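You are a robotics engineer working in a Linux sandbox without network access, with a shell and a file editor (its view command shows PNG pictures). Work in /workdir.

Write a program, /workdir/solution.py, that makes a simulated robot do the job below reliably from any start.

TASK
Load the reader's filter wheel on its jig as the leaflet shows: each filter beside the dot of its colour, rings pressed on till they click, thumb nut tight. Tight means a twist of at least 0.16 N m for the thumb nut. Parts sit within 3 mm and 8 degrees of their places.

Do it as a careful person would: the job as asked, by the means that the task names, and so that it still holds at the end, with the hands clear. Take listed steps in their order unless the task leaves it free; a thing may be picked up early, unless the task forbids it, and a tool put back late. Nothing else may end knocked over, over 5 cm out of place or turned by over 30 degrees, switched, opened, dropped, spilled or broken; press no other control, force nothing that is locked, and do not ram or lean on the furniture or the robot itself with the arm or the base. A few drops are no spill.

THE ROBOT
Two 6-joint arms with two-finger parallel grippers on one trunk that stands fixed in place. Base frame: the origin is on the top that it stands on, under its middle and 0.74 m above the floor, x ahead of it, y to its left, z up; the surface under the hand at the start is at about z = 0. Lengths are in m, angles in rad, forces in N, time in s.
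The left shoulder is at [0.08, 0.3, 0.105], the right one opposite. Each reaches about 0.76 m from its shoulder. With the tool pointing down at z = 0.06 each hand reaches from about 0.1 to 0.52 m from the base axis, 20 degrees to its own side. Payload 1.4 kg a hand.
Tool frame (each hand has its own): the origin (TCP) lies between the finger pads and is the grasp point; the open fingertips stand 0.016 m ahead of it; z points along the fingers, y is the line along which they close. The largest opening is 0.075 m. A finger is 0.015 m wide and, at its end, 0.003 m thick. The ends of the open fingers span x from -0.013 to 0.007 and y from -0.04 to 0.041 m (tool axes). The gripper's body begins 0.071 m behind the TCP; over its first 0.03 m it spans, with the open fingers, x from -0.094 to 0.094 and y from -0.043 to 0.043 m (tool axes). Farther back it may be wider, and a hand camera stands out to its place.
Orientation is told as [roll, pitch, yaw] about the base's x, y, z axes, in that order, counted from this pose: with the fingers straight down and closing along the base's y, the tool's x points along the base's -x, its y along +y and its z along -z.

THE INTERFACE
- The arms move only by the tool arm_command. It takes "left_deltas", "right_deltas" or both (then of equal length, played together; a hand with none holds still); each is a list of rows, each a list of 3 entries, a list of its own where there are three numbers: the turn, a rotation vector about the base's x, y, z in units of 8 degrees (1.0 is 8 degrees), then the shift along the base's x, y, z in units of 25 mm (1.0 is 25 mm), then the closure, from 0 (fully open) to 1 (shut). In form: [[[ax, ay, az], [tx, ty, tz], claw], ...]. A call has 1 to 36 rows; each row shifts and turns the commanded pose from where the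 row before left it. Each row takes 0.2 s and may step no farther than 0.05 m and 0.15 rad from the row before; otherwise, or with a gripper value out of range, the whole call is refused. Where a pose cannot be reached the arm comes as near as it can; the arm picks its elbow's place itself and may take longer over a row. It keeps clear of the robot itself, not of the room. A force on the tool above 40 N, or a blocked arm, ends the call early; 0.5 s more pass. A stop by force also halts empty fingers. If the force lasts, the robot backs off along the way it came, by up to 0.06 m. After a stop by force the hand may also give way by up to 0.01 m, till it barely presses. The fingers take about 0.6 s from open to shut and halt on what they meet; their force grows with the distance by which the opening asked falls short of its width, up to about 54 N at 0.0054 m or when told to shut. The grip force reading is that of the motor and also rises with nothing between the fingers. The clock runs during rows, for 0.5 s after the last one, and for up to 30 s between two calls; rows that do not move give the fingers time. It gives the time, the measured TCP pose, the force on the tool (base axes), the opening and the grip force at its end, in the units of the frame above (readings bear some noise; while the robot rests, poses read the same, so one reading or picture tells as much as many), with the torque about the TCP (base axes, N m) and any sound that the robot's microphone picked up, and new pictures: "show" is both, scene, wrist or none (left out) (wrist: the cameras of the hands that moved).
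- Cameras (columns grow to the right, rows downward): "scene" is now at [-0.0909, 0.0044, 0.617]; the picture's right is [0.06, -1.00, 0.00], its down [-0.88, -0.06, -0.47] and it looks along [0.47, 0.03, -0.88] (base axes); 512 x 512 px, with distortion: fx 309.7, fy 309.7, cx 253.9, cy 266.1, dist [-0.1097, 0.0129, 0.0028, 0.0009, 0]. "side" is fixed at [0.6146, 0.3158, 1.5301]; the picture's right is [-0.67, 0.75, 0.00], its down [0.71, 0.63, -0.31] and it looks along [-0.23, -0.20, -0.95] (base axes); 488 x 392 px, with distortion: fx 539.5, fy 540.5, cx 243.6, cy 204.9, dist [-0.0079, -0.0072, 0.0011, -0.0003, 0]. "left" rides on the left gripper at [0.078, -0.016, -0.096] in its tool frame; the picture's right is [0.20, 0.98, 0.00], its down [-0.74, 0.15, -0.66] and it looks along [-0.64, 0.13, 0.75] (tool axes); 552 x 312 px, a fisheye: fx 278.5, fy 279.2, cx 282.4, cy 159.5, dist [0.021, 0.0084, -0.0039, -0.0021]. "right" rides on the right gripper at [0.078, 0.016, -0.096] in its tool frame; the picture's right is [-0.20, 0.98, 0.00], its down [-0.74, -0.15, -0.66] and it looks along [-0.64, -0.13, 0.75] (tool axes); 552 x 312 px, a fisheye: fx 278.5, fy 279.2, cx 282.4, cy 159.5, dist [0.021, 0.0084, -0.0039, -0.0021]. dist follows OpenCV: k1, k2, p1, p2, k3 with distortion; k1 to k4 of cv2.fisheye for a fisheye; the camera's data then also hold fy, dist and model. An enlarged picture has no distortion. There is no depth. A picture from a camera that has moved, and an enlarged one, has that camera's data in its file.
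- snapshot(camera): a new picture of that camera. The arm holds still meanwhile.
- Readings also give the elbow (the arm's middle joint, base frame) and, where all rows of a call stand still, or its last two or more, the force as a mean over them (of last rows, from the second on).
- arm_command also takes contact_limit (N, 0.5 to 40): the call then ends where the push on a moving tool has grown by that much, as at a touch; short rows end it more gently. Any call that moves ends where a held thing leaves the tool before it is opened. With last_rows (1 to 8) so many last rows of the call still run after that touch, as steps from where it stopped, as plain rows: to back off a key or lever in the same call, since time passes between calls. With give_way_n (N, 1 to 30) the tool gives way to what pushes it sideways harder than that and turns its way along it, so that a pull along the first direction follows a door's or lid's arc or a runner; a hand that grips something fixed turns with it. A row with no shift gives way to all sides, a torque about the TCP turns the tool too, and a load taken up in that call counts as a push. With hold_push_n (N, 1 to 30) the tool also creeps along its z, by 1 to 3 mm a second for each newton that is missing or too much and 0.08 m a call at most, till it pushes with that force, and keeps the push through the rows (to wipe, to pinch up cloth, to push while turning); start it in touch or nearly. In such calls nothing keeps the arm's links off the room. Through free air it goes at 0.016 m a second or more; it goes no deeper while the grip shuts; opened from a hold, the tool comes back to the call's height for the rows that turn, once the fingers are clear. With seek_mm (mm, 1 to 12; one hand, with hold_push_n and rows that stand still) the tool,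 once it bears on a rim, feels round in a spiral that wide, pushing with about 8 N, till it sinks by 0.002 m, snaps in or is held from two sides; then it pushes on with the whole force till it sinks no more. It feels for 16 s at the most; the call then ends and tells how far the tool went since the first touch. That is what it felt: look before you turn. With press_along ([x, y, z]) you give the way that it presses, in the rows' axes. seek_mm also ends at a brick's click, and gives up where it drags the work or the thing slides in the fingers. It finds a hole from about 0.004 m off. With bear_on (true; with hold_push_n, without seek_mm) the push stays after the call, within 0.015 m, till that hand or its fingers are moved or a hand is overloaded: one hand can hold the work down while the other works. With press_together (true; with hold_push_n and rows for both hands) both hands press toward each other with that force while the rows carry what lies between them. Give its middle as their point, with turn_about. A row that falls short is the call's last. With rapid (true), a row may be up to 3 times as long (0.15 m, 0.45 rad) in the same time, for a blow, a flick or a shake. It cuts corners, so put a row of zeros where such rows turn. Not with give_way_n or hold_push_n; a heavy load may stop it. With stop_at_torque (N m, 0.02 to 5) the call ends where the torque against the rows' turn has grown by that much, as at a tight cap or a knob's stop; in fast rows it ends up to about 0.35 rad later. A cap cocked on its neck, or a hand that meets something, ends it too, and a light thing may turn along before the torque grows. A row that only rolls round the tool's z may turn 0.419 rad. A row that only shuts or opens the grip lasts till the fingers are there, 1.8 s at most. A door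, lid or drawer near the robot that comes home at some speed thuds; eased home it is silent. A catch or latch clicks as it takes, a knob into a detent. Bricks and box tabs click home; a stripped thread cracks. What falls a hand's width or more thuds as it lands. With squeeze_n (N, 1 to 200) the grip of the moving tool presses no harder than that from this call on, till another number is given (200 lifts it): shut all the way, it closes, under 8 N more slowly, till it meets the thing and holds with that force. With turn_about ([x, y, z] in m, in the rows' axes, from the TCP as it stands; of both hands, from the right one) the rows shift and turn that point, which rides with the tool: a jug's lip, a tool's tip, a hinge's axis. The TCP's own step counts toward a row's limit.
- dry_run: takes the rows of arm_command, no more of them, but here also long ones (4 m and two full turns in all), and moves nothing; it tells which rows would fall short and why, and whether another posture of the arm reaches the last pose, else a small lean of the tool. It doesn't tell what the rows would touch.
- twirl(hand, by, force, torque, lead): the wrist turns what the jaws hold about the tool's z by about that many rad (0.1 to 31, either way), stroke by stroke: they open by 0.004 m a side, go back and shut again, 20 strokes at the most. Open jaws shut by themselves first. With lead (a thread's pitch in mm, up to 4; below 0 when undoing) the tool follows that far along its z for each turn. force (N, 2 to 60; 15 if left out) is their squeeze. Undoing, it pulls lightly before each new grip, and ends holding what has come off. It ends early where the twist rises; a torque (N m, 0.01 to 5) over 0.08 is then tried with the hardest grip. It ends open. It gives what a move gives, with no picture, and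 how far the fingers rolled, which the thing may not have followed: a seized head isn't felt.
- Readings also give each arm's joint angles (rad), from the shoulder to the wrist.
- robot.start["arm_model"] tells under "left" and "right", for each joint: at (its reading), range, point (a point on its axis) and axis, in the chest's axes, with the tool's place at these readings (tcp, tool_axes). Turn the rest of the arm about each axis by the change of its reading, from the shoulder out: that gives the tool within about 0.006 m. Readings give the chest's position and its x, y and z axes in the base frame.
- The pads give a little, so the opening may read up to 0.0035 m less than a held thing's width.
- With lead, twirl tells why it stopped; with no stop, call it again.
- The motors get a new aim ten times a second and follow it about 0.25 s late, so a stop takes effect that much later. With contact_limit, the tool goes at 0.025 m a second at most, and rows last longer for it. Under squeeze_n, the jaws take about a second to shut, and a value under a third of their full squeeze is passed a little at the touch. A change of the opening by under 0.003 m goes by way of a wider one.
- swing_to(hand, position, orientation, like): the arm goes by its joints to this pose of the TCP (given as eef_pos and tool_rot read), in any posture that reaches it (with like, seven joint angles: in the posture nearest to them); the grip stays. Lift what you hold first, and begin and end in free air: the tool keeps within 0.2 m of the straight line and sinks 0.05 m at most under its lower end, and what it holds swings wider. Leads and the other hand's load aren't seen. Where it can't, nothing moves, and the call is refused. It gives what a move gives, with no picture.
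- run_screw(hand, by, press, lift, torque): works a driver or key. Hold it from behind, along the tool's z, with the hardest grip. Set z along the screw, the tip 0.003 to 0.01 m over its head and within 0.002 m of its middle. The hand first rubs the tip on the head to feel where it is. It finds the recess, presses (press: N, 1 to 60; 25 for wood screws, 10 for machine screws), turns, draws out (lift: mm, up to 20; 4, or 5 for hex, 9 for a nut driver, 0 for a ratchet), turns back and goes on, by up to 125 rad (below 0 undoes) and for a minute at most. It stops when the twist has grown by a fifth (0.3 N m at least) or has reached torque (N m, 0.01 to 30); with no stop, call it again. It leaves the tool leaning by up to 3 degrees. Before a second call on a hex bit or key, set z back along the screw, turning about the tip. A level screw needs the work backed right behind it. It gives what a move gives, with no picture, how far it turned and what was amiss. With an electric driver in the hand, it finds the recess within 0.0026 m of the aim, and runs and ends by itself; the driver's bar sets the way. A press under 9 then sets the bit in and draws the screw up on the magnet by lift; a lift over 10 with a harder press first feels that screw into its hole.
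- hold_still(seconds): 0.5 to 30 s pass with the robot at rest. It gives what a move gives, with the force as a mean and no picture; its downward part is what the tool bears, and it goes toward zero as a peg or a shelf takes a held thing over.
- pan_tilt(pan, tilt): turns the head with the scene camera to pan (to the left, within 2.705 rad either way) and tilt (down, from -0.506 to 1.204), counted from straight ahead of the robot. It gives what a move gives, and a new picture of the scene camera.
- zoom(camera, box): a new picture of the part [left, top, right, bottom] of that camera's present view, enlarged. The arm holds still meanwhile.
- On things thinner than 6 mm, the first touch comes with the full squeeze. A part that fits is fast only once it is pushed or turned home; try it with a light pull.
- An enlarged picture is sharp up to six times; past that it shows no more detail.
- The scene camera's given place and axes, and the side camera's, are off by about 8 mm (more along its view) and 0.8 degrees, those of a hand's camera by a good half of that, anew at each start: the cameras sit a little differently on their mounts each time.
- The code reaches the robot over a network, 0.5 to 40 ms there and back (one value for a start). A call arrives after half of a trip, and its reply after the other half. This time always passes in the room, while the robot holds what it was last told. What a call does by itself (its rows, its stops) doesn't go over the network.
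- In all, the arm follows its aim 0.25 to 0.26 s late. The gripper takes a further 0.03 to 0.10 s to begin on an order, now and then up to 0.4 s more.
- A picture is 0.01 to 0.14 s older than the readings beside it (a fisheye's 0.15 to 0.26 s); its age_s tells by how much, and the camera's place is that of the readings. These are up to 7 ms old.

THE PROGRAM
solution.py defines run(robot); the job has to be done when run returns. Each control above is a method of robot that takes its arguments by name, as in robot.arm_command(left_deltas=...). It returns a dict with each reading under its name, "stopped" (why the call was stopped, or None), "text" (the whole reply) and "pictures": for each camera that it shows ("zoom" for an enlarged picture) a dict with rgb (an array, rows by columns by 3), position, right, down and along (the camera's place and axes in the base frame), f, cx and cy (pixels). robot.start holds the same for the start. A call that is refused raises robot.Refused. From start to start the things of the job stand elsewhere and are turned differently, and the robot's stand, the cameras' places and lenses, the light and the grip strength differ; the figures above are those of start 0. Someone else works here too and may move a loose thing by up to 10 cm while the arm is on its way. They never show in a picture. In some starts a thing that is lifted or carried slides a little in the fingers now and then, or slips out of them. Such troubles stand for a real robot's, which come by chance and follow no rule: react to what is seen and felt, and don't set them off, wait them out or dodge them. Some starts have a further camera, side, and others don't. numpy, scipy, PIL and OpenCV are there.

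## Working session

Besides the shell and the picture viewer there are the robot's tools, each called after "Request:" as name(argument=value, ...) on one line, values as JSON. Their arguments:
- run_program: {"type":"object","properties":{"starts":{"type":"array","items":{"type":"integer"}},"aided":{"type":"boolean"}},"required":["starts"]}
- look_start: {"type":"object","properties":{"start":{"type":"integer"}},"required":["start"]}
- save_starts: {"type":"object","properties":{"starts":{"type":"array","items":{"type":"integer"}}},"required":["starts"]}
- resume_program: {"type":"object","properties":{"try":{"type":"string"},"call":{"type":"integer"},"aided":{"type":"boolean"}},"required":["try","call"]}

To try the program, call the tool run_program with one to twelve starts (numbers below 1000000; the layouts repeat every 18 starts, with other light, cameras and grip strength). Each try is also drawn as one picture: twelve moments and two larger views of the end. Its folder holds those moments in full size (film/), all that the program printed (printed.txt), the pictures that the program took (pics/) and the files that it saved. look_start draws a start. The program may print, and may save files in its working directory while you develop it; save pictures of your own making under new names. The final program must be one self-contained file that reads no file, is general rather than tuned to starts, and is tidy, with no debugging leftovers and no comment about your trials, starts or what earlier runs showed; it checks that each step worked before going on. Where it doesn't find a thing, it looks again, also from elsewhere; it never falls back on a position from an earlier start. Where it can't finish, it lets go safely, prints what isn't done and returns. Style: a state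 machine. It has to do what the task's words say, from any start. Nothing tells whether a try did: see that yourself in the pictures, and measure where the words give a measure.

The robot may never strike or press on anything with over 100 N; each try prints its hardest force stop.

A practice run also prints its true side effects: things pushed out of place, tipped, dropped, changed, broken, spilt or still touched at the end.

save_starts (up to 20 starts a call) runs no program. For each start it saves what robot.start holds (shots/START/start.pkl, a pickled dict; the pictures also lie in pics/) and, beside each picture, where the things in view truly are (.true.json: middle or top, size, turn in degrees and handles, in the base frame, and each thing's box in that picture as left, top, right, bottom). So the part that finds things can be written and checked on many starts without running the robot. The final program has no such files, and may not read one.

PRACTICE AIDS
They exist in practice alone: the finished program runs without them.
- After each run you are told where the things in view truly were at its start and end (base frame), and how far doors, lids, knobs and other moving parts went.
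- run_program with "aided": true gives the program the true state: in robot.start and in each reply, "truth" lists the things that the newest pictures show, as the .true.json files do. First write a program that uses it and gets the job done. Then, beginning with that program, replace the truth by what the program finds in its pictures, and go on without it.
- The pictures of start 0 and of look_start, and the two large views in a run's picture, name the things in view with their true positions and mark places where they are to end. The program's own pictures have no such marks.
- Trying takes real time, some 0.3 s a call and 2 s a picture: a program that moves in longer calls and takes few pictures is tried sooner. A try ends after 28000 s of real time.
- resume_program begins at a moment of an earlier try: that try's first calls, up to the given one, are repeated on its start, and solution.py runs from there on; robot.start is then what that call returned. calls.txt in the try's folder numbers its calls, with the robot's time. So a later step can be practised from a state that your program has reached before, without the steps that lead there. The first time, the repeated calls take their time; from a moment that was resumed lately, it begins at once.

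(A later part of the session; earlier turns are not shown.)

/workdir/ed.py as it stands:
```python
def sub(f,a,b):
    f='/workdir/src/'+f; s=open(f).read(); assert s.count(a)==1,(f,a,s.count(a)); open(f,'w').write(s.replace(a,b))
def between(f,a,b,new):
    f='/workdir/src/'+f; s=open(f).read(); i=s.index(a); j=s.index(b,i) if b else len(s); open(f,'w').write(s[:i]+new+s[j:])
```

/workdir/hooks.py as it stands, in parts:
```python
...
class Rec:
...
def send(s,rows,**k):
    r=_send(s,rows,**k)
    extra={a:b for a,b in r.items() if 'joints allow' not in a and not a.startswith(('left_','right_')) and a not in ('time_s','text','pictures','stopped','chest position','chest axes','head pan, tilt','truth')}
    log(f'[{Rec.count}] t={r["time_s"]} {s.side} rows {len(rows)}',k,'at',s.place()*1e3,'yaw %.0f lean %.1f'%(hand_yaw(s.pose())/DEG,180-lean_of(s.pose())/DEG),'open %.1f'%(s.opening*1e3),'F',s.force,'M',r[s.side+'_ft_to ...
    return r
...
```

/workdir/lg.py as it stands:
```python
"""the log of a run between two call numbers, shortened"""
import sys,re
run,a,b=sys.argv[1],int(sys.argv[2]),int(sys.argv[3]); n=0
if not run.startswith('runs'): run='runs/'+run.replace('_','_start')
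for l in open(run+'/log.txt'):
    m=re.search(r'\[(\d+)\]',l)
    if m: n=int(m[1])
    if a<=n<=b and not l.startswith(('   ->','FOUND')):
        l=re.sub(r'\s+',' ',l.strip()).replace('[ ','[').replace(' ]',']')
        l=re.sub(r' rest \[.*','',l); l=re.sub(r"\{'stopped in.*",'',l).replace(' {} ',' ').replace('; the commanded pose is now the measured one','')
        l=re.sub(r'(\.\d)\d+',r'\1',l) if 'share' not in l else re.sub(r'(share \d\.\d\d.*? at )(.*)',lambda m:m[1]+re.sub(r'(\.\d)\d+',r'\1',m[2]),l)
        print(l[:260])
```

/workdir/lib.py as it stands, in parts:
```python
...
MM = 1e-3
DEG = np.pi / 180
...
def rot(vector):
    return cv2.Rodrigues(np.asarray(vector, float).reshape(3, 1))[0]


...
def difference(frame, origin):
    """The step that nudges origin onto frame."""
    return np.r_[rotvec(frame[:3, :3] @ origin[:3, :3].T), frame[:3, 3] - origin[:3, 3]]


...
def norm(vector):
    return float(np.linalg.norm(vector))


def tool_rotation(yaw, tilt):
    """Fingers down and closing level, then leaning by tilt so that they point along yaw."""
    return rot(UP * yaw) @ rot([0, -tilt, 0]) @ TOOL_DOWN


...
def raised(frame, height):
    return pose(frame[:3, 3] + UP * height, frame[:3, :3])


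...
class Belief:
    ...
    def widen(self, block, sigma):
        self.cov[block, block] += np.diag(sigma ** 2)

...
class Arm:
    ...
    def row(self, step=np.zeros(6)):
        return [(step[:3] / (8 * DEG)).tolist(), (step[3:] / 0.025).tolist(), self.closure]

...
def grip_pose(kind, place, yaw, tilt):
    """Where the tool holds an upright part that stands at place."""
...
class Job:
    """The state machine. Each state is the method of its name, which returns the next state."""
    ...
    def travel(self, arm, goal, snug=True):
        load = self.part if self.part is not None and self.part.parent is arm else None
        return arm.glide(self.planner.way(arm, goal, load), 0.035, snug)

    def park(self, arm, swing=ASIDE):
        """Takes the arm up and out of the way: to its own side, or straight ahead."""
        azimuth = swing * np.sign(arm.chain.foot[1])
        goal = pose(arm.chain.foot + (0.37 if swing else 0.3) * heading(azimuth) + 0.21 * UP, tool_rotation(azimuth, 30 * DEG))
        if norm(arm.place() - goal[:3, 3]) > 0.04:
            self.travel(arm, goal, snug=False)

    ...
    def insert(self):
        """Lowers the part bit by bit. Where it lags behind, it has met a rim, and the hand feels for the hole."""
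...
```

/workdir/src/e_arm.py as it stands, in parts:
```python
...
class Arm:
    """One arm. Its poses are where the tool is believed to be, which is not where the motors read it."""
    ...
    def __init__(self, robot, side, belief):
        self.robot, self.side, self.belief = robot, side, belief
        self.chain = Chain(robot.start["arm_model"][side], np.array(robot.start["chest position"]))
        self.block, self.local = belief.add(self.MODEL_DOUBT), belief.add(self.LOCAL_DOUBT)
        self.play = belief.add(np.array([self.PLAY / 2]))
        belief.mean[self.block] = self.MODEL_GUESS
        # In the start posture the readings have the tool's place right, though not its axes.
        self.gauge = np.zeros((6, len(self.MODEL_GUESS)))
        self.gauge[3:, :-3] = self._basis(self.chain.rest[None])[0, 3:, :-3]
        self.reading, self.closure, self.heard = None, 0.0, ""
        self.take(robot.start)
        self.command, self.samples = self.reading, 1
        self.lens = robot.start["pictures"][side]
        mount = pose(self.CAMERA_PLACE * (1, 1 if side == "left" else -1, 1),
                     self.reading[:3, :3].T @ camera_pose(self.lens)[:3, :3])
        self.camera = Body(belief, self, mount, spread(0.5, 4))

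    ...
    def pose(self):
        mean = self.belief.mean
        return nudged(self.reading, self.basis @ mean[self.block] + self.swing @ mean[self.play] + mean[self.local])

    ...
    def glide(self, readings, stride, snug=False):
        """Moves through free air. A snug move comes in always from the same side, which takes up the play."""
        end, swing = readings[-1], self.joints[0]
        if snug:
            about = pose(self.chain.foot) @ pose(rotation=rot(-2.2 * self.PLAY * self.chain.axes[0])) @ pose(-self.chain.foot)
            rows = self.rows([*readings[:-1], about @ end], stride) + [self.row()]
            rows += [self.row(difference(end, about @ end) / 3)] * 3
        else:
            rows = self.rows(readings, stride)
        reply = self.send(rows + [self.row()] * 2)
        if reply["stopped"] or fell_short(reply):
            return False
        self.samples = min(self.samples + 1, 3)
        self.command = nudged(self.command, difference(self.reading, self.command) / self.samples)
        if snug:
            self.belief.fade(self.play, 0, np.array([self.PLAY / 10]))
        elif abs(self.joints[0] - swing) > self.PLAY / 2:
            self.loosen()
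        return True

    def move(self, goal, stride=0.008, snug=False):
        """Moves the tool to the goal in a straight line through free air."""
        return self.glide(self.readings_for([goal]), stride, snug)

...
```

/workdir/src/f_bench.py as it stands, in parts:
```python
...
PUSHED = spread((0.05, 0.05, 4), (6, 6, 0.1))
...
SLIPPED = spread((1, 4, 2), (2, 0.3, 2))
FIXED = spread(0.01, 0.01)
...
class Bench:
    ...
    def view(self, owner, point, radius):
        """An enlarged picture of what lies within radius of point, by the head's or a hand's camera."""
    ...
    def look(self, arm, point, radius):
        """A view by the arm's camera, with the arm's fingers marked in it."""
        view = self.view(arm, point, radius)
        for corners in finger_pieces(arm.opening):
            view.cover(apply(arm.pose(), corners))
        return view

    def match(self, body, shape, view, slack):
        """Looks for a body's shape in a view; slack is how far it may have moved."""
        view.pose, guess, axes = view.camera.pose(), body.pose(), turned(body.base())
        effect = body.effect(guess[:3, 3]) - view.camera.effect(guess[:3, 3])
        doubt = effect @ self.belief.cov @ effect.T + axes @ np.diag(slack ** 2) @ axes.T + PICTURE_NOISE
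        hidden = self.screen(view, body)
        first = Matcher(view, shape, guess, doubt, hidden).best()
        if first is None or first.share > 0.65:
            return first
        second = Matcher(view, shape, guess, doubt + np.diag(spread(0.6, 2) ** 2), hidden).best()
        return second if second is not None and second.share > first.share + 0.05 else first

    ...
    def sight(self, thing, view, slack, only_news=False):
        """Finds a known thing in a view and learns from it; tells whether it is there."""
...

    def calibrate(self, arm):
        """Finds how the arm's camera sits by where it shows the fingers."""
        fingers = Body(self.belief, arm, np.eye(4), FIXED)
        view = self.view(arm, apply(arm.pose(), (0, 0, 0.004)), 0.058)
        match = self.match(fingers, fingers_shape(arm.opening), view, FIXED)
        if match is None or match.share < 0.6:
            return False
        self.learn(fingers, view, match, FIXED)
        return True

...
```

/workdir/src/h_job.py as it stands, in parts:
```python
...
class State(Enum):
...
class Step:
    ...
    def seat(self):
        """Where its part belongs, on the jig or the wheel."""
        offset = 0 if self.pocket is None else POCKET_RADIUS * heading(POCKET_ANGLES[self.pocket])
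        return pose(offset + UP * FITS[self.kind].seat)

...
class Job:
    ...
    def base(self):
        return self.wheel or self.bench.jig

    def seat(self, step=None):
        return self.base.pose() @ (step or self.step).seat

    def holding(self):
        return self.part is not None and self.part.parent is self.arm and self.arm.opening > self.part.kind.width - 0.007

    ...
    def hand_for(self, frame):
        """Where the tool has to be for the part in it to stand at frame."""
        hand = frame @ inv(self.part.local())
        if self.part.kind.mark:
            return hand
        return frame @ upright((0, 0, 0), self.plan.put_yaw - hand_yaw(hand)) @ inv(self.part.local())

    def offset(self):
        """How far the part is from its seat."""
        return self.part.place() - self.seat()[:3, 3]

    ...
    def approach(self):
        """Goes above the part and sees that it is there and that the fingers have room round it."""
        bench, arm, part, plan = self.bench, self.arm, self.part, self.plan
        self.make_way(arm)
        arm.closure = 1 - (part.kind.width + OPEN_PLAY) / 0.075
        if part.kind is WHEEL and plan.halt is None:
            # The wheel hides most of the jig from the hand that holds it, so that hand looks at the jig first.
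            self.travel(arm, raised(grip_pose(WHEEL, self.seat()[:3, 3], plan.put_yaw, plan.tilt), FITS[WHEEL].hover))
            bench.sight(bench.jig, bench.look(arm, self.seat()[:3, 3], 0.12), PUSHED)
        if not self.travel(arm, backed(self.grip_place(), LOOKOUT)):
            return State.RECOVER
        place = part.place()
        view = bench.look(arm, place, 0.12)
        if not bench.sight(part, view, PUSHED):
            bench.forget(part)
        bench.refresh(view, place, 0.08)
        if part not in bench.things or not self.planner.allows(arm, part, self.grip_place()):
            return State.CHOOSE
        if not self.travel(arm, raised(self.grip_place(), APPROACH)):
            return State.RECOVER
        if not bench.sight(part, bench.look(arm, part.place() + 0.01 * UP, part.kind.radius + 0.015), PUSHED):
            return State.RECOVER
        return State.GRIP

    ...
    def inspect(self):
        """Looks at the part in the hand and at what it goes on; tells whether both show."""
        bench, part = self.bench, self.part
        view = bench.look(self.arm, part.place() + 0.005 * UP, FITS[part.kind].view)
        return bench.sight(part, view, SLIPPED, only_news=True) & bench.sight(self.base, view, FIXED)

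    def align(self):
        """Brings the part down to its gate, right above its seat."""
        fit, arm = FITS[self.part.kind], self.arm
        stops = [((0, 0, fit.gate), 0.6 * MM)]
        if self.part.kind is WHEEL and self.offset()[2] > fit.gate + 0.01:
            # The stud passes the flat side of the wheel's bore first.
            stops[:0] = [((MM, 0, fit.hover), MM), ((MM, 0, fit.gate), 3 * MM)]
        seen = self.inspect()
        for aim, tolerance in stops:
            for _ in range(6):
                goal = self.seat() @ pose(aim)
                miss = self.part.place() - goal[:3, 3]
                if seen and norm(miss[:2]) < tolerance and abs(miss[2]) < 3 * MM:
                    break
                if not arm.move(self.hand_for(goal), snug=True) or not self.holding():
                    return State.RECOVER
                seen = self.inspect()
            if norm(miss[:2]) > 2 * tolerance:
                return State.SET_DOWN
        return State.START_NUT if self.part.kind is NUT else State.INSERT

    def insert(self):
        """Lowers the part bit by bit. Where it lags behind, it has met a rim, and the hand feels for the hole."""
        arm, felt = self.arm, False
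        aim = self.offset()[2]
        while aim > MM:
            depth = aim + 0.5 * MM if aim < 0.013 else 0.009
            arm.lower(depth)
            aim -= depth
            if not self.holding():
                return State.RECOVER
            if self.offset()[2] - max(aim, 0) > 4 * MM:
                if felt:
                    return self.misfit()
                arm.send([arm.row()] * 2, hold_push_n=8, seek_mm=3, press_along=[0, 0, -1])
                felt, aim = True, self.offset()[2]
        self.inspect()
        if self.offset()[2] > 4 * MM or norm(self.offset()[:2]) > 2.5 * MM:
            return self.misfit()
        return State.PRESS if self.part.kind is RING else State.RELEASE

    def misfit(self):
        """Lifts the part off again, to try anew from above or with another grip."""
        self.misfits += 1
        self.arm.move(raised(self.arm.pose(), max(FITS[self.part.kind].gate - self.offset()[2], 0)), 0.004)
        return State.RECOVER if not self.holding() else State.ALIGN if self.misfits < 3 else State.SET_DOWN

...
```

```bash
cd /workdir && cat > solution.py <<'E'
import sys
sys.path.insert(0,'/workdir')
from hooks import *
def run(robot):
    job=Job(Rec(robot)); rng=np.random.default_rng(0)
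    job.park(job.bench.arms[0])
    arm=job.bench.arms[1]
    for place,yaw,tilt in (((.385,-.036,.10),40,12),((.42,.02,.11),20,24),((.3,-.15,.1),20,0)):
        job.travel(arm,pose(place,tool_rotation(yaw*DEG,tilt*DEG)))
        home=arm.command
        for rise,pace in ((0,0),(.004,2),(.008,3)):
            out=[]
            for i in range(9):
                end=pose(home[:3,3]+rng.uniform(-1,1,3)*MM,home[:3,:3])
                about = pose(arm.chain.foot) @ pose(rotation=rot(-2.2 * arm.PLAY * arm.chain.axes[0])) @ pose(-arm.chain.foot)
                top=raised(end,rise)
                rows=arm.rows([about@top],.008)+[arm.row()]+[arm.row(difference(top,about@top)/3)]*3
                if rise: rows+=[arm.row(difference(end,top)/pace)]*pace
                arm.send(rows+[arm.row()]*2)
                out.append(difference(arm.reading,arm.command)[3:]*1e3)
            out=np.array(out)
            arm.send(arm.rows([raised(arm.command,-.012)],.003)+[arm.row()]*2)
            low=difference(arm.reading,arm.command)[3:]*1e3
            print(place,rise,'first',out[0],'mean',out[1:].mean(0),'std',out[1:].std(0),'on lowering',low-out[-1])
E
```

```text
(no output)
```

Request:
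run_program(starts=[3,17])

```text
start 3: the program ran to its end; ended at 225 s after 94 calls; force stops 0; side effects: none; picture: runs/031_start3/film.png
truly, at the start (base frame, m): filter wheel middle [0.252, 0.205, 0.013], turned -33.0 degrees; purple filter middle [0.323, -0.201, 0.009], turned 154.0 degrees; blue filter middle [0.228, -0.108, 0.009], turned 132.0 degrees; green filter middle [0.26, -0.38, 0.009], turned 6.0 degrees; yellow filter middle [0.244, -0.175, 0.009], turned -109.0 degrees; orange filter middle [0.294, -0.308, 0.009], turned 163.0 degrees; red filter middle [0.212, -0.029, 0.009], turned 77.0 degrees; dust cover middle [0.395, 0.408, 0.009], turned 85.0 degrees; retaining ring middle [0.365, -0.094, 0.008], turned -33.0 degrees; retaining ring middle [0.407, -0.242, 0.008], turned -99.0 degrees; retaining ring middle [0.418, -0.324, 0.008], turned 98.0 degrees; retaining ring middle [0.471, -0.104, 0.008], turned 67.0 degrees; retaining ring middle [0.504, -0.232, 0.008], turned -152.0 degrees; retaining ring middle [0.556, -0.329, 0.008], turned -119.0 degrees; thumb nut middle [0.481, 0.115, 0.012], turned -66.0 degrees; red sample tube middle [0.268, -0.431, 0.065], turned -90.0 degrees
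truly, at the end (base frame, m): filter wheel middle [0.252, 0.205, 0.013], turned -33.0 degrees; purple filter middle [0.323, -0.201, 0.009], turned 154.0 degrees; blue filter middle [0.228, -0.108, 0.009], turned 132.0 degrees; green filter middle [0.26, -0.38, 0.009], turned 6.0 degrees; yellow filter middle [0.244, -0.175, 0.009], turned -109.0 degrees; orange filter middle [0.294, -0.308, 0.009], turned 163.0 degrees; red filter middle [0.212, -0.029, 0.009], turned 77.0 degrees; dust cover middle [0.395, 0.408, 0.009], turned 85.0 degrees; retaining ring middle [0.365, -0.094, 0.008], turned -33.0 degrees; retaining ring middle [0.407, -0.242, 0.008], turned -99.0 degrees; retaining ring middle [0.418, -0.324, 0.008], turned 98.0 degrees; retaining ring middle [0.471, -0.104, 0.008], turned 67.0 degrees; retaining ring middle [0.504, -0.232, 0.008], turned -152.0 degrees; retaining ring middle [0.556, -0.329, 0.008], turned -119.0 degrees; thumb nut middle [0.481, 0.115, 0.012], turned -66.0 degrees; tube block middle [0.267, -0.495, 0.025], turned -90.0 degrees
(0.385, -0.036, 0.1) 0 first [-0.18  0.53  0.41] mean [-0.65  0.6  -0.28] std [0.36 0.53 0.38] on lowering [-0.8 -1.  -0.5]
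(0.385, -0.036, 0.1) 0.004 first [-1.46  0.6  -0.1 ] mean [-1.45  0.78 -0.33] std [0.35 0.4  0.56] on lowering [-0.3 -0.6 -0.3]
(0.385, -0.036, 0.1) 0.008 first [-1.27  1.57 -0.4 ] mean [-2.21  1.27 -0.87] std [0.3  0.54 0.35] on lowering [-0.2 -0.1 -0.1]
(0.42, 0.02, 0.11) 0 first [-0.62  1.14  0.3 ] mean [-0.42  0.83 -0.25] std [0.46 0.28 0.42] on lowering [-1.2 -0.9 -1.5]
(0.42, 0.02, 0.11) 0.004 first [-0.7  -0.67 -2.36] mean [-0.15 -0.27 -1.39] std [0.38 0.43 0.34] on lowering [ 0.4  0.9 -0.4]
(0.42, 0.02, 0.11) 0.008 first [ 0.85 -0.94 -0.38] mean [ 0.85 -1.33 -1.84] std [0.39 0.44 0.82] on lowering [-0.1  0.1  0.6]
(0.3, -0.15, 0.1) 0 first [ 0.87 -0.34 -0.96] mean [ 0.36 -0.59 -0.91] std [0.6  0.48 0.33] on lowering [-0.4 -0.4  0.2]
(0.3, -0.15, 0.1) 0.004 first [-0.91 -0.47 -0.06] mean [-0.68 -0.77 -0.37] std [0.55 0.37 0.26] on lowering [-0.7  0.9  0.8]
(0.3, -0.15, 0.1) 0.008 first [-2.   -0.63  0.17] mean [-1.9  -0.13 -0.89] std [0.34 0.42 0.45] on lowering [ 0.5 -0.8  0.7]

start 17: the program ran to its end; ended at 226 s after 94 calls; force stops 0; side effects: none; picture: runs/031_start17/film.png
truly, at the start (base frame, m): filter wheel middle [0.17, 0.107, 0.013], turned -39.0 degrees; purple filter middle [0.192, -0.328, 0.009], turned -98.0 degrees; blue filter middle [0.231, -0.244, 0.009], turned 20.0 degrees; green filter middle [0.272, -0.373, 0.009], turned 10.0 degrees; yellow filter middle [0.151, -0.519, 0.009], turned -164.0 degrees; orange filter middle [0.146, -0.307, 0.009], turned -27.0 degrees; red filter middle [0.142, -0.201, 0.009], turned -76.0 degrees; dust cover middle [0.386, 0.181, 0.009], turned -117.0 degrees; retaining ring middle [0.23, -0.162, 0.008], turned 137.0 degrees; retaining ring middle [0.344, -0.339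, 0.008], turned -74.0 degrees; retaining ring middle [0.439, -0.426, 0.008], turned 10.0 degrees; retaining ring middle [0.418, -0.279, 0.008], turned -25.0 degrees; retaining ring middle [0.347, -0.403, 0.008], turned -70.0 degrees; retaining ring middle [0.509, -0.498, 0.008], turned -155.0 degrees; thumb nut middle [0.409, 0.008, 0.012], turned -85.0 degrees; wheel leaflet middle [0.572, -0.152, 0.133], turned -93.0 degrees
truly, at the end (base frame, m): filter wheel middle [0.17, 0.107, 0.013], turned -39.0 degrees; purple filter middle [0.192, -0.328, 0.009], turned -98.0 degrees; blue filter middle [0.231, -0.244, 0.009], turned 20.0 degrees; green filter middle [0.272, -0.373, 0.009], turned 10.0 degrees; yellow filter middle [0.151, -0.519, 0.009], turned -164.0 degrees; orange filter middle [0.146, -0.307, 0.009], turned -27.0 degrees; red filter middle [0.142, -0.201, 0.009], turned -76.0 degrees; dust cover middle [0.386, 0.181, 0.009], turned -117.0 degrees; retaining ring middle [0.23, -0.162, 0.008], turned 137.0 degrees; retaining ring middle [0.344, -0.339, 0.008], turned -74.0 degrees; retaining ring middle [0.439, -0.426, 0.008], turned 10.0 degrees; retaining ring middle [0.418, -0.279, 0.008], turned -25.0 degrees; retaining ring middle [0.347, -0.403, 0.008], turned -70.0 degrees; retaining ring middle [0.509, -0.498, 0.008], turned -155.0 degrees; thumb nut middle [0.409, 0.008, 0.012], turned -85.0 degrees; wheel leaflet middle [0.572, -0.152, 0.133], turned -93.0 degrees
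(0.385, -0.036, 0.1) 0 first [-0.06 -0.42  0.17] mean [-0.38  0.54  0.04] std [0.38 0.47 0.56] on lowering [-0.5 -0.9 -1.1]
(0.385, -0.036, 0.1) 0.004 first [-0.85  0.35  0.05] mean [-1.36  1.01 -0.48] std [0.43 0.39 0.61] on lowering [0.5 0.7 1. ]
(0.385, -0.036, 0.1) 0.008 first [-1.36  1.52 -0.65] mean [-2.05  1.61 -0.92] std [0.37 0.48 0.57] on lowering [0.3 0.2 0.6]
(0.42, 0.02, 0.11) 0 first [-0.63  0.71  0.01] mean [ 0.1   0.86 -0.48] std [0.54 0.34 0.64] on lowering [-0.9 -1.1 -0.5]
(0.42, 0.02, 0.11) 0.004 first [-0.82 -0.2  -2.05] mean [ 0.2  -0.14 -0.93] std [0.28 0.4  0.5 ] on lowering [-0.8 -0.5 -0.5]
(0.42, 0.02, 0.11) 0.008 first [ 0.74 -1.07 -1.88] mean [ 1.09 -1.32 -1.51] std [0.27 0.4  0.69] on lowering [0.3 0.6 1. ]
(0.3, -0.15, 0.1) 0 first [ 0.92 -0.17 -0.58] mean [ 0.45 -0.76 -0.65] std [0.31 0.27 0.42] on lowering [-0.5 -0.1  0.7]
(0.3, -0.15, 0.1) 0.004 first [-0.26 -0.41 -0.18] mean [-0.65 -1.3  -0.18] std [0.38 0.33 0.36] on lowering [0.4 0.2 1.2]
(0.3, -0.15, 0.1) 0.008 first [-1.55 -0.46  0.14] mean [-1.28 -0.58 -0.44] std [0.35 0.22 0.61] on lowering [-0.5 -0.5  0.2]
```

```bash
cd /workdir && python3 lg.py 030_17 56 80 | cut -c1-170; echo; python3 lg.py 030_3 38 66 | cut -c1-200; echo; python3 lg.py 030_4 26 40| cut -c1-200;  python3 lg.py 030_10 189 198| cut -c1-200
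```

```text
[56] match wheel share 0.77 n 396 at [168.1 106.5 24.2] d [0.0 0.1 0.0] [-0.0 0.0 -0.0]
=== [56] CARRY wheel
[57] t=107.8 right rows 24 at [336.8 -130.7 103.0] yaw 29 lean 7.8 open 27.3 F [1.3 -0.2 -2.5] M [-0.0, 0.0, -0.0]
=== [57] ALIGN wheel
[58] match wheel share 0.72 n 376 at [339.1 -130.2 71.9] d [-0.0 0.0 0.] [-0.0 -0.0 0.0]
[58] match jig share 0.72 n 56 at [338.6 -132.2 -1.4] d [0.1 -0.0 -0.2] [0.0 -0.8 -1.2]
OFF True [0.5 2.2 59.0] lean 0.4 held [1.9 0.0 31.1]
[59] t=110.3 right rows 7 at [337. -132.8 102.3] yaw 29 lean 8.1 open 27.3 F [-2.2 -0.8 -3.] M [0.0, 0.0, 0.0]
[60] match wheel share 0.73 n 378 at [339.1 -131.7 71.2] d [-0.0 0.0 0.] [-0.0 -0.0 0.0]
[60] match jig share 0.76 n 61 at [339.1 -131.9 -0.2] d [0.1 -0.0 -0.1] [0.3 -0.0 -0.0]
OFF True [0.1 0.3 57.1] lean 0.1 held [1.9 0.0 31.1]
[61] t=112.7 right rows 7 at [336.1 -133.9 102.3] yaw 29 lean 8.0 open 27.3 F [1. 0.7 -2.] M [-0.0, -0.0, 0.0]
[62] match wheel share 0.73 n 379 at [338.1 -132.9 71.2] d [-0.0 0.0 0.0] [-0.0 -0.0 0.0]
[62] match jig share 0.71 n 54 at [338.7 -131.9 -0.1] d [0.0 0.0 0.] [0.0 0.1 0.0]
OFF True [-0.5 -0.9 57.0] lean 0.1 held [1.9 0.0 31.1]
[63] t=115.3 right rows 7 at [334.8 -133.1 101.6] yaw 29 lean 8.0 open 27.3 F [0.4 -0.7 -1.4] M [0.0, -0.0, 0.0]
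[64] match wheel share 0.73 n 379 at [336.8 -132.0 70.5] d [-0.0 0.0 0.0] [-0.0 -0.0 0.0]
[64] match jig share 0.68 n 52 at [338.6 -132.0 -0.1] d [-0.0 0.0 0.0] [-0.1 -0.0 -0.0]
OFF True [-1.7 -0.0 56.4] lean 0.1 held [1.9 0.0 31.1]
[65] t=118.3 right rows 10 at [335.6 -133.7 71.3] yaw 29 lean 8.1 open 27.3 F [0.2 -0.7 -2.7] M [0.0, -0.0, 0.0]
[66] match wheel share 0.72 n 375 at [337.7 -132.6 40.2] d [-0.0 0.0 0.0] [-0.0 -0.0 0.0]
[66] match jig share 0.68 n 65 at [339.2 -132.0 -0.0] d [-0.3 0.0 -0.1] [0.5 -0.0 0.1]
OFF True [-1.4 -0.6 26.0] lean 0.2 held [1.9 0.0 31.1]
[67] t=120.8 right rows 7 at [335.5 -134.2 71.1] yaw 29 lean 7.9 open 27.3 F [1.7 0.8 -2.6] M [0.0, 0.0, -0.0]
[68] match wheel share 0.71 n 370 at [337.5 -133.0 40.0] d [-0.0 0.0 0.0] [-0.0 -0.0 -0.]
[68] match jig share 0.69 n 66 at [338.8 -131.9 -0.] d [-0.2 0.0 -0.1] [0.0 0.1 0.1]
OFF True [-1.2 -1.1 25.7] lean 0.4 held [1.9 0.0 31.1]
[69] t=123.3 right rows 7 at [335.4 -133.5 71.8] yaw 29 lean 7.8 open 27.3 F [-2.2 -1.9 -3.] M [0.0, 0.0, -0.0]
[70] match wheel share 0.72 n 376 at [337.3 -132.4 40.7] d [-0.0 0.0 0.0] [-0.0 -0.0 0.0]
[70] match jig share 0.66 n 63 at [338.9 -131.9 -0.2] d [-0.1 0.0 -0.0] [0.1 0.0 -0.0]
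OFF True [-1.5 -0.3 26.7] lean 0.4 held [1.9 0.0 31.1]
[71] t=126.0 right rows 7 at [335.4 -134.5 72.9] yaw 29 lean 7.8 open 27.3 F [-1.7 -0.8 -3.3] M [0.0, -0.0, -0.0]
[72] match wheel share 0.73 n 379 at [337.4 -133.5 41.8] d [-0.0 0.0 0.0] [-0.0 -0.0 0.]
[72] match jig share 0.74 n 67 at [338.7 -132.0 -0.2] d [-0.1 0.0 -0.0] [-0.0 -0.1 -0.1]
OFF True [-1.2 -1.4 27.8] lean 0.3 held [1.9 0.0 31.1]
[73] t=128.7 right rows 7 at [335.4 -133.4 72.4] yaw 29 lean 8.0 open 27.3 F [2.4 0.5 -2.1] M [0.0, 0.0, 0.0]
[74] match wheel share 0.73 n 379 at [337.4 -132.2 41.4] d [-0.0 0.0 0.0] [-0.0 -0.0 0.0]
[74] match jig share 0.64 n 61 at [338.7 -131.9 -0.0] d [-0.1 0.0 -0.0] [-0.0 0.0 0.0]
[74] match jig share 0.67 n 64 at [338.7 -131.9 -0.0] d [-0.1 -0.0 -0.0] [-0.0 0.0 0.0]
OFF True [-1.2 -0.3 27.2] lean 0.2 held [1.9 0.0 31.1]
[75] t=131.4 right rows 7 at [335.6 -134.2 72.0] yaw 29 lean 8.0 open 27.3 F [0.2 0.1 -2.2] M [-0.0, 0.0, 0.0]
[76] match wheel share 0.72 n 375 at [337.6 -133.1 40.9] d [-0.0 0.0 0.0] [-0.0 -0.0 0.0]
[76] match jig share 0.71 n 65 at [338.9 -132.2 -0.1] d [-0.1 0.0 -0.0] [0.2 -0.2 -0.0]
OFF True [-1.2 -0.9 26.8] lean 0.1 held [1.9 0.0 31.1]
[77] t=134.0 right rows 7 at [335.4 -133.6 71.7] yaw 29 lean 7.8 open 27.3 F [1.4 0. -2.] M [-0.0, -0.0, -0.0]
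[78] match wheel share 0.72 n 373 at [337.4 -132.6 40.6] d [-0.0 0.0 0.0] [-0.0 -0.0 0.0]
[78] match jig share 0.69 n 64 at [338.7 -132.1 -0.1] d [-0.0 0.0 -0.0] [0.0 -0.1 -0.0]
OFF True [-1.2 -0.5 26.5] lean 0.3 held [1.9 0.0 31.1]
OFFSET [-1.2 -0.5 26.5]
=== [78] SET_DOWN wheel
[79] t=140.8 right rows 25 at [221.5 76.9 58.3] yaw 70 lean 8.2 open 27.3 F [0.5 0.9 -3.3] M [0.0, -0.0, 0.0]
[80] match wheel share 0.76 n 390 at [222.5 79.2 27.2] d [-0. 0.0 0.0] [-0.0 -0.0 -0.0]

[38] t=67.6 left rows 25 at [385.8 22.5 102.2] yaw -68 lean 16.1 open 27.4 F [-2.7 2.4 -3.9] M [-0.0, -0.0, -0.0]
=== [38] ALIGN wheel
[39] match wheel share 0.73 n 348 at [388.0 18.7 71.0] d [0.0 0.1 -0.0] [-0.0 0.0 -0.1]
[39] match jig share 0.89 n 49 at [388.7 17.0 -1.1] d [0.2 -0.4 0.2] [0.9 -0.0 -1.1]
OFF True [-0.1 1.8 58.0] lean 0.7 held [4.0 -0.0 31.1]
[40] t=70.1 left rows 7 at [384.2 23.3 99.9] yaw -68 lean 15.8 open 27.4 F [2.1 -1.6 -2.6] M [0.0, 0.0, 0.0]
[41] match wheel share 0.73 n 347 at [385.8 19.0 68.6] d [0.0 0.1 -0.0] [-0.0 0.0 -0.1]
[41] match jig share 0.96 n 48 at [388.1 17.3 0.0] d [0.2 -0.2 0.0] [0.2 0.1 0.0]
OFF True [-2.1 1.8 54.5] lean 0.6 held [4.0 -0.0 31.1]
[42] t=72.4 left rows 7 at [385.0 21.9 101.1] yaw -68 lean 16.2 open 27.4 F [-1.8 1.9 -3.4] M [-0.0, -0.0, -0.0]
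[43] match wheel share 0.73 n 346 at [386.6 17.5 69.8] d [0.0 0.1 -0.] [-0.0 0.0 -0.1]
[43] match jig share 0.89 n 49 at [387.8 17.1 -0.2] d [0.1 -0.0 0.0] [-0.0 -0.0 -0.2]
OFF True [-1.1 0.4 55.9] lean 0.4 held [4.0 -0.0 31.1]
[44] t=75.5 left rows 10 at [385.2 21.8 72.7] yaw -68 lean 16.1 open 27.4 F [-0.7 1.7 -3.3] M [0.0, -0.0, 0.0]
[45] match wheel share 0.73 n 349 at [386.9 17.3 41.5] d [-0.0 0.1 -0.0] [-0.0 0.0 -0.1]
[45] match jig share 0.72 n 49 at [387.9 17.6 0.7] d [-0.2 0.2 -0.2] [0.1 0.4 0.7]
OFF True [-1.0 -0.4 26.7] lean 0.3 held [4.0 -0.0 31.1]
[46] t=77.8 left rows 7 at [386.3 21.5 72.6] yaw -68 lean 16.2 open 27.4 F [-1.2 1.4 -3.6] M [-0.0, -0.0, 0.0]
[47] match wheel share 0.73 n 347 at [388.1 17.1 41.5] d [-0.0 0.0 -0.0] [-0.0 0.0 -0.1]
[47] match jig share 0.72 n 57 at [388.1 17.4 0.3] d [-0.0 0.2 -0.1] [0.3 0.2 0.3]
OFF True [-0.0 -0.3 27.0] lean 0.1 held [4.0 -0.0 31.1]
OFFSET [-0.0 -0.3 27.0]
=== [47] INSERT wheel
[48] t=80.0 left rows 6 at [385.6 21.4 64.4] yaw -68 lean 16.1 open 27.4 F [-0.2 1.1 -2.] M [0.0, 0.0, -0.0]
[49] t=81.8 left rows 6 at [385.3 21.2 54.8] yaw -68 lean 16.1 open 27.4 F [-0.5 -0.2 -2.2] M [0.0, 0.0, 0.0]
[50] t=83.5 left rows 6 at [385.4 21.6 46.7] yaw -68 lean 16.1 open 27.2 F [3.5 -0.7 3.3] M [-0.1, 0.2, -0.0]
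[51] match wheel share 0.74 n 343 at [387.1 17.1 15.5] d [-0.1 0.2 0.0] [-0.0 -0.0 -0.1]
[51] match jig share 0.65 n 77 at [387.8 17.2 0.6] d [-0.7 0.2 -0.2] [-0.0 0.0 0.6]
[51] match jig share 0.72 n 83 at [388.2 19.7 1.6] d [-0.3 1.4 -0.3] [0.3 2.5 1.6]
OFF True [-1.2 -2.6 -0.2] lean 1.2 held [4.0 -0.0 31.1]
[52] t=86.7 left rows 10 at [385.0 19.0 70.5] yaw -67 lean 16.1 open 27.2 F [0.1 0.1 -4.3] M [0.0, 0.0, 0.0]
OFFSET [-0.4 -2.3 25.1]
=== [52] ALIGN wheel
[53] match wheel share 0.75 n 351 at [387.3 14.8 39.4] d [-0.2 0.2 -0.0] [-0.1 -0.0 -0.0]
[53] match jig share 0.68 n 52 at [388.6 15.4 0.0] d [-0.3 -0.1 0.1] [0.7 -1.8 0.0]
OFF True [-1.0 -0.9 25.0] lean 1.2 held [4.0 -0.0 31.1]
[54] t=89.3 left rows 8 at [384.5 20.9 72.0] yaw -68 lean 16.2 open 27.2 F [2.4 -1.8 -2.1] M [-0.0, 0.0, 0.0]
[55] match wheel share 0.73 n 345 at [386.1 16.4 40.9] d [-0.1 0.2 0.0] [-0.1 -0.0 -0.0]
[55] match jig share 0.84 n 52 at [387.7 17.2 -0.2] d [-0.1 -0.3 -0.0] [-0.2 -0.2 -0.2]
OFF True [-1.4 -0.8 26.9] lean 0.6 held [4.0 -0.0 31.1]
[56] t=91.8 left rows 7 at [385.4 21.7 71.8] yaw -68 lean 16.5 open 27.2 F [2.6 -2.2 -2.2] M [0.0, 0.0, 0.0]
[57] match wheel share 0.74 n 350 at [386.9 16.9 40.7] d [-0.1 0.2 0.0] [-0.1 -0.0 -0.0]
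[57] match jig share 0.75 n 51 at [388.0 17.2 0.1] d [-0.0 -0.2 -0.] [0.1 -0.2 0.1]
OFF True [-0.9 -0.3 26.4] lean 0.5 held [4.0 -0.0 31.1]
[58] t=94.5 left rows 7 at [384.9 22.7 73.2] yaw -68 lean 16.1 open 27.2 F [0.3 0.7 -2.8] M [0.0, 0.0, 0.0]
[59] match wheel share 0.75 n 351 at [386.4 18.2 42.1] d [-0.1 0.2 -0.] [-0.1 -0.0 -0.0]
[59] match jig share 0.80 n 43 at [387.8 17.6 -0.1] d [-0. 0.0 -0.0] [-0.1 0.0 -0.1]
OFF True [-1.2 0.6 28.0] lean 0.2 held [4.0 -0.0 31.1]
[60] t=97.0 left rows 7 at [385.8 22.1 72.6] yaw -68 lean 16.3 open 27.2 F [0.4 0. -1.9] M [0.0, 0.1, -0.0]
[61] match wheel share 0.73 n 346 at [387.3 17.4 41.4] d [-0.1 0.3 0.0] [-0.1 -0.0 -0.0]
[61] match jig share 0.77 n 53 at [388.3 17.7 -0.2] d [-0.0 -0.1 0.0] [0.3 0.1 -0.2]
OFF True [-0.7 -0.2 27.4] lean 0.5 held [4.0 -0.0 31.1]
[62] t=99.4 left rows 7 at [385.8 22.3 71.2] yaw -68 lean 16.3 open 27.2 F [-2.3 2.5 -3.5] M [-0.0, 0.0, -0.0]
[63] match wheel share 0.75 n 354 at [387.4 17.8 40.1] d [-0.2 0.2 0.0] [-0.1 -0.0 -0.0]
[63] match jig share 0.75 n 50 at [388.2 17.8 0.0] d [-0. -0.0 0.] [0.2 0.2 0.0]
OFF True [-0.6 0.1 25.8] lean 0.3 held [4.0 -0.0 31.1]
[64] t=101.8 left rows 7 at [385.1 21.0 72.1] yaw -68 lean 16.3 open 27.2 F [1.6 -1.4 -2.9] M [-0.0, 0.0, -0.0]
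[65] match wheel share 0.75 n 357 at [386.8 16.5 41.0] d [-0.1 0.2 0.0] [-0.1 -0.0 -0.0]
[65] match jig share 0.75 n 61 at [387.5 17.4 0.2] d [0.0 -0.0 0.0] [-0.4 -0.1 0.2]
OFF True [-0.6 -0.8 26.6] lean 0.2 held [4.0 -0.0 31.1]
OFFSET [-0.6 -0.8 26.6]
=== [65] INSERT wheel
[66] t=103.9 left rows 5 at [386.0 21.9 64.6] yaw -68 lean 16.3 open 27.2 F [0.8 0.4 -2.5] M [0.0, 0.1, 0.0]

[26] match wheel share 0.81 n 518 at [206.8 225.6 1.9] d [0.1 -0.1 0.4] [0.3 0.8 1.9]
[26] match wheel share 0.84 n 539 at [206.8 225.6 2.0] d [0.0 -0.1 0.4] [0.3 0.8 2.0]
[26] match ring share 0.49 n 96 at [209.5 227.2 0.2] d [-0.0 -0. 0.] [-0.0 0.4 0.2]
=== [26] CHOOSE
PLAN wheel <- wheel [207.4 226.1 0.0] right cost 1.1 tilt 24 pick 60 put 60 cpu 1.4
=== [26] APPROACH wheel
[28] t=49.6 right rows 48 at [385.8 12.4 102.8] yaw 60 lean 24.4 open 41.1 F [-2.2 -1.7 -0.7] M [0.0, -0.0, 0.0]
[29] match jig share 0.88 n 185 at [392.1 21.3 -0.7] d [-1.0 -0.8 1.9] [2.4 4.6 -0.6]
[30] t=54.5 right rows 19 at [189.2 195.3 100.7] yaw 60 lean 24.0 open 41.1 F [0.6 -2.2 -1.] M [0.0, 0.0, 0.0]
[31] match wheel share 0.70 n 421 at [210.5 227.5 6.2] d [0.1 0.3 0.4] [3.0 -0.0 6.1]
[31] match wheel share 0.70 n 422 at [207.3 229.7 0.1] d [-0.0 0.1 0.0] [-0.0 -0.0 0.0]
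[32] t=58.3 right rows 12 at [203.5 224.7 58.4] yaw 60 lean 23.9 open 41.1 F [0.5 0.4 0.2] M [0.0, -0.0, 0.0]
[33] match wheel share 0.73 n 401 at [206.9 228.3 -0.7] d [-0.1 0. 0.0] [-0.3 -1.3 -0.8]
=== [33] GRIP wheel
[34] t=60.6 right rows 6 at [203.8 223.3 29.2] yaw 60 lean 23.7 open 41.1 F [0.5 2.6 0.2] M [0.0, 0.0, 0.0]
[35] t=61.8 right rows 2 at [203.6 223.7 30.3] yaw 60 lean 23.7 open 27.1 F [-1.1 -3.7 1.] M [0.1, -0.0, 0.0]
[36] t=63.5 right rows 6 at [202.4 223.9 59.1] yaw 60 lean 23.8 open 0.0 F [0. -2.3 -0.6] M [-0.0, -0.0, 0.0]
=== [36] RECOVER wheel
[37] t=64.7 right rows 2 at [202.8 223.5 57.9] yaw 60 lean 23.7 open 40.8 F [1.7 3. 1.6] M [0.0, -0.0, -0.0]
[38] t=66.4 right rows 6 at [192.1 209.6 97.0] yaw 60 lean 23.7 open 40.8 F [0. 0.8 0.1] M [0.0, 0.0, -0.0]
=== [38] SEARCH
[40] t=78.8 right rows 56 at [-3.5 -664.7 212.2] yaw -100 lean 30.0 open 40.8 F [0.8 -2.3 0.5] M [-0.0, 0.0, 0.0]
[189] match wheel share 0.74 n 159 at [336.8 -131.1 15.3] d [0.0 -0.0 0.2] [0.2 -0.4 0.2]
[189] match filter share 0.96 n 127 at [335.5 -78.7 18.5] d [0.5 -0.5 0.0] [-0.5 -0.0 0.5]
OFFSET [-0.2 0.0 -0.0]
=== [189] CHOOSE
PLAN blue filter at pocket 3 <- blue filter [140.5 -310.1 -0.] right cost 2.9 tilt -32 pick -70 put -70 cpu 1.7
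=== [189] APPROACH blue filter at pocket 3
[191] t=383.1 right rows 37 at [155.2 -354.8 93.7] yaw -70 lean 24.8 open 38.4 F [-0.8 0.8 -0.3] M [0.0, 0.0, 0.0]
[192] match filter share 0.95 n 144 at [139.3 -310.0 -1.9] d [-0.0 0.2 -2.3] [-1.1 0.0 -1.9]
[192] match filter share 0.97 n 148 at [140.5 -310.1 -1.0] d [0.0 0.2 -0.8] [0.0 -0.0 -1.0]
[193] t=386.3 right rows 12 at [142.0 -314.6 55.1] yaw -70 lean 32.1 open 38.4 F [-0.8 0.8 -1.4] M [0.0, 0.0, 0.0]
[194] match filter share 0.67 n 102 at [140.9 -312. 0.9] d [-0.4 0.4 -0.7] [0.3 -1.9 0.9]
=== [194] GRIP blue filter at pocket 3
[195] t=387.9 right rows 6 at [142.3 -314.5 31.8] yaw -70 lean 32.3 open 38.4 F [0.6 -0.3 0.6] M [0.0, -0.0, 0.0] {'right hand out of reach, approached as far as the arm can': "row 4 (row 4: the arm w
=== [195] RECOVER blue filter at pocket 3
[196] t=388.8 right rows 2 at [142.3 -314.5 31.8] yaw -70 lean 32.3 open 38.4 F [-0.1 -0.2 0.7] M [0.0, 0.0, 0.0]
[197] t=390.8 right rows 7 at [151.1 -338.0 71.0] yaw -70 lean 32.4 open 38.4 F [0.7 0.3 -0.9] M [-0.0, -0.0, -0.0]
=== [197] SEARCH
[198] t=397.8 right rows 31 at [-4.9 -665.1 210.0] yaw -100 lean 30.2 open 38.4 F [0.6 2.3 -1.] M [0.0, -0.0, 0.0]
```

```bash
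cd /workdir && python3 - <<'E'
from ed import *
sub('e_arm.py','''        """Moves through free air. A snug move comes in always from the same side, which takes up the play."""
        end, swing = readings[-1], self.joints[0]
        if snug:
            about = pose(self.chain.foot) @ pose(rotation=rot(-2.2 * self.PLAY * self.chain.axes[0])) @ pose(-self.chain.foot)
            rows = self.rows([*readings[:-1], about @ end], stride) + [self.row()]
            rows += [self.row(difference(end, about @ end) / 3)] * 3
''','''        """Moves through free air. A snug move comes in from one side, then from above, which takes up play and friction."""
        top, swing = raised(readings[-1], 4 * MM), self.joints[0]
        if snug:
            aside = pose(self.chain.foot) @ pose(rotation=rot(-2.2 * self.PLAY * self.chain.axes[0])) @ pose(-self.chain.foot) @ top
            rows = self.rows([*readings[:-1], aside], stride) + [self.row()]
            rows += [self.row(difference(top, aside) / 3)] * 3 + [self.row(difference(readings[-1], top) / 2)] * 2
''')
sub('e_arm.py','''self.reading, self.closure, self.heard = None, 0.0, ""
''','''self.reading, self.closure, self.heard, self.has_bearings = None, 0.0, "", False
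''')
sub('f_bench.py','second.share > first.share + 0.05','second.share > first.share + 0.12')
sub('f_bench.py','''    def calibrate(self, arm):
''','''    def take_bearings(self, landmark, view):
        """Sights a fixed thing in a hand's view. If it isn't where it should be, that is put down to the arm."""
        arm, before = view.camera.parent, self.belief.cov.copy()
        arm.has_bearings = self.sight(landmark, view, FIXED)
        if not arm.has_bearings:
            self.belief.widen(arm.block, Arm.MODEL_DOUBT)
            self.belief.widen(arm.local, 8 * Arm.LOCAL_DOUBT)
            arm.has_bearings = self.sight(landmark, view, FIXED)
        if not arm.has_bearings:
            self.belief.cov = before
        return arm.has_bearings

    def calibrate(self, arm):
''')
sub('h_job.py','''        if part.kind is WHEEL and plan.halt is None:
            # The wheel hides most of the jig from the hand that holds it, so that hand looks at the jig first.
            self.travel(arm, raised(grip_pose(WHEEL, self.seat()[:3, 3], plan.put_yaw, plan.tilt), FITS[WHEEL].hover))
            bench.sight(bench.jig, bench.look(arm, self.seat()[:3, 3], 0.12), PUSHED)
''','''        if plan.halt is None and (part.kind is WHEEL or not arm.has_bearings):
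            # A loose part may have been moved, so it is no good as the first thing for a hand to go by.
            self.travel(arm, raised(grip_pose(part.kind, self.seat()[:3, 3], plan.put_yaw, plan.tilt), FITS[part.kind].hover))
            bench.take_bearings(self.base, bench.look(arm, self.base.place() + 0.01 * UP, 0.12))
''')
sub('h_job.py','''only_news=True) & bench.sight(self.base, view, FIXED)''','''only_news=True) & bench.take_bearings(self.base, view)''')
between('h_job.py','''        stops = [((0, 0, fit.gate), 0.6 * MM)]''','''        return State.START_NUT if''','''        stops = [((0, 0, fit.gate), 0.8 * MM)]
        if self.part.kind is WHEEL and self.offset()[2] > fit.gate + 0.01:
            # The stud passes the flat side of the wheel's bore first.
            stops[:0] = [((MM, 0, fit.hover), MM), ((MM, 0, fit.gate), 3 * MM)]
        seen = self.inspect()
        for aim, tolerance in stops:
            for attempt in range(6):
                goal = self.seat() @ pose(aim)
                miss = self.part.place() - goal[:3, 3]
                if seen and norm(miss[:2]) < tolerance + attempt * 0.15 * MM and abs(miss[2]) < 3 * MM:
                    break
                if attempt == 5 and seen and norm(miss[:2]) < 2.5 * MM and abs(miss[2]) < 3 * MM:
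                    break
                if attempt == 5:
                    return State.SET_DOWN
                if not seen:
                    goal = raised(self.part.pose(), 0.006)
                if not arm.move(self.hand_for(goal), snug=True) or not self.holding():
                    return State.RECOVER
                seen = self.inspect()
''')
sub('h_job.py','norm(self.offset()[:2]) > 2.5 * MM:\n            return self.misfit()','norm(self.offset()[:2]) > 4 * MM:\n            return self.misfit()')
sub('h_job.py','''            bench.sight(self.base, view, FIXED)
            if bench.sight(part, view, PUSHED if part.kind is WHEEL else SLIPPED) and norm(self.offset()) < 2.5 * MM:
''','''            seen = bench.take_bearings(self.base, view) and bench.sight(part, view, PUSHED if part.kind is WHEEL else SLIPPED)
            if seen and norm(self.offset()) < 2.5 * MM:
''')
sub('h_job.py','''        bench.sight(self.base, view, FIXED)
        if not bench.sight(nut''','''        bench.take_bearings(self.base, view)
        if not bench.sight(nut''')
E
grep -n "def align" -A28 src/h_job.py; grep -h "match jig\|match wheel" runs/030_start{3,10,17}/log.txt runs/026_start0/log.txt | awk '{print $3, $5}' | sort | uniq -c | awk '$3<0.56'
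```

```text
284:    def align(self):
285-        """Brings the part down to its gate, right above its seat."""
286-        fit, arm = FITS[self.part.kind], self.arm
287-        stops = [((0, 0, fit.gate), 0.8 * MM)]
288-        if self.part.kind is WHEEL and self.offset()[2] > fit.gate + 0.01:
289-            # The stud passes the flat side of the wheel's bore first.
290-            stops[:0] = [((MM, 0, fit.hover), MM), ((MM, 0, fit.gate), 3 * MM)]
291-        seen = self.inspect()
292-        for aim, tolerance in stops:
293-            for attempt in range(6):
294-                goal = self.seat() @ pose(aim)
295-                miss = self.part.place() - goal[:3, 3]
296-                if seen and norm(miss[:2]) < tolerance + attempt * 0.15 * MM and abs(miss[2]) < 3 * MM:
297-                    break
298-                if attempt == 5 and seen and norm(miss[:2]) < 2.5 * MM and abs(miss[2]) < 3 * MM:
299-                    break
300-                if attempt == 5:
301-                    return State.SET_DOWN
302-                if not seen:
303-                    goal = raised(self.part.pose(), 0.006)
304-                if not arm.move(self.hand_for(goal), snug=True) or not self.holding():
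305-                    return State.RECOVER
306-                seen = self.inspect()
307-        return State.START_NUT if self.part.kind is NUT else State.INSERT
308-
309-    def insert(self):
310-        """Lowers the part bit by bit. Where it lags behind, it has met a rim, and the hand feels for the hole."""
311-        arm, felt = self.arm, False
312-        aim = self.offset()[2]
      1 jig 0.17
      1 jig 0.22
      1 jig 0.24
      3 jig 0.26
      1 jig 0.27
      1 jig 0.28
      2 jig 0.29
      1 jig 0.30
      2 jig 0.32
      1 jig 0.34
      1 jig 0.35
      1 jig 0.36
      1 jig 0.37
      1 jig 0.39
      2 jig 0.41
      1 wheel 0.07
      1 wheel 0.46
      2 wheel 0.50
      1 wheel 0.51
      1 wheel 0.53
      1 wheel 0.54
      1 wheel 0.55
```

```bash
cd /workdir && grep "match jig\|match wheel" runs/030_start{3,10,17}/log.txt runs/026_start0/log.txt | awk '$6<0.55 {print $1,$2,$4,$6,$8}' | tr '\n' ';'
```

```text
runs/030_start3/log.txt: [11] jig 0.35 109;runs/030_start3/log.txt: [11] jig 0.32 89;runs/030_start3/log.txt: [277] wheel 0.53 131;runs/030_start10/log.txt: [11] jig 0.30 94;runs/030_start10/log.txt: [11] jig 0.29 89;runs/030_start10/log.txt: [11] jig 0.27 78;runs/030_start10/log.txt: [11] jig 0.26 73;runs/030_start10/log.txt: [11] jig 0.37 116;runs/030_start10/log.txt: [17] jig 0.22 68;runs/030_start10/log.txt: [17] jig 0.24 72;runs/030_start10/log.txt: [17] jig 0.26 81;runs/030_start17/log.txt: [11] jig 0.26 80;runs/030_start17/log.txt: [11] jig 0.36 111;runs/030_start17/log.txt: [11] jig 0.29 56;runs/030_start17/log.txt: [13] jig 0.34 78;runs/030_start17/log.txt: [17] jig 0.28 62;runs/030_start17/log.txt: [34] wheel 0.07 42;runs/026_start0/log.txt: [11] jig 0.39 121;runs/026_start0/log.txt: [11] jig 0.41 127;runs/026_start0/log.txt: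 [11] jig 0.41 127;runs/026_start0/log.txt: [13] jig 0.32 86;runs/026_start0/log.txt: [16] jig 0.17 53;runs/026_start0/log.txt: [21] wheel 0.46 110;runs/026_start0/log.txt: [80] wheel 0.50 178;runs/026_start0/log.txt: [80] wheel 0.54 195;runs/026_start0/log.txt: [82] wheel 0.51 159;runs/026_start0/log.txt: [82] wheel 0.50 156;
```

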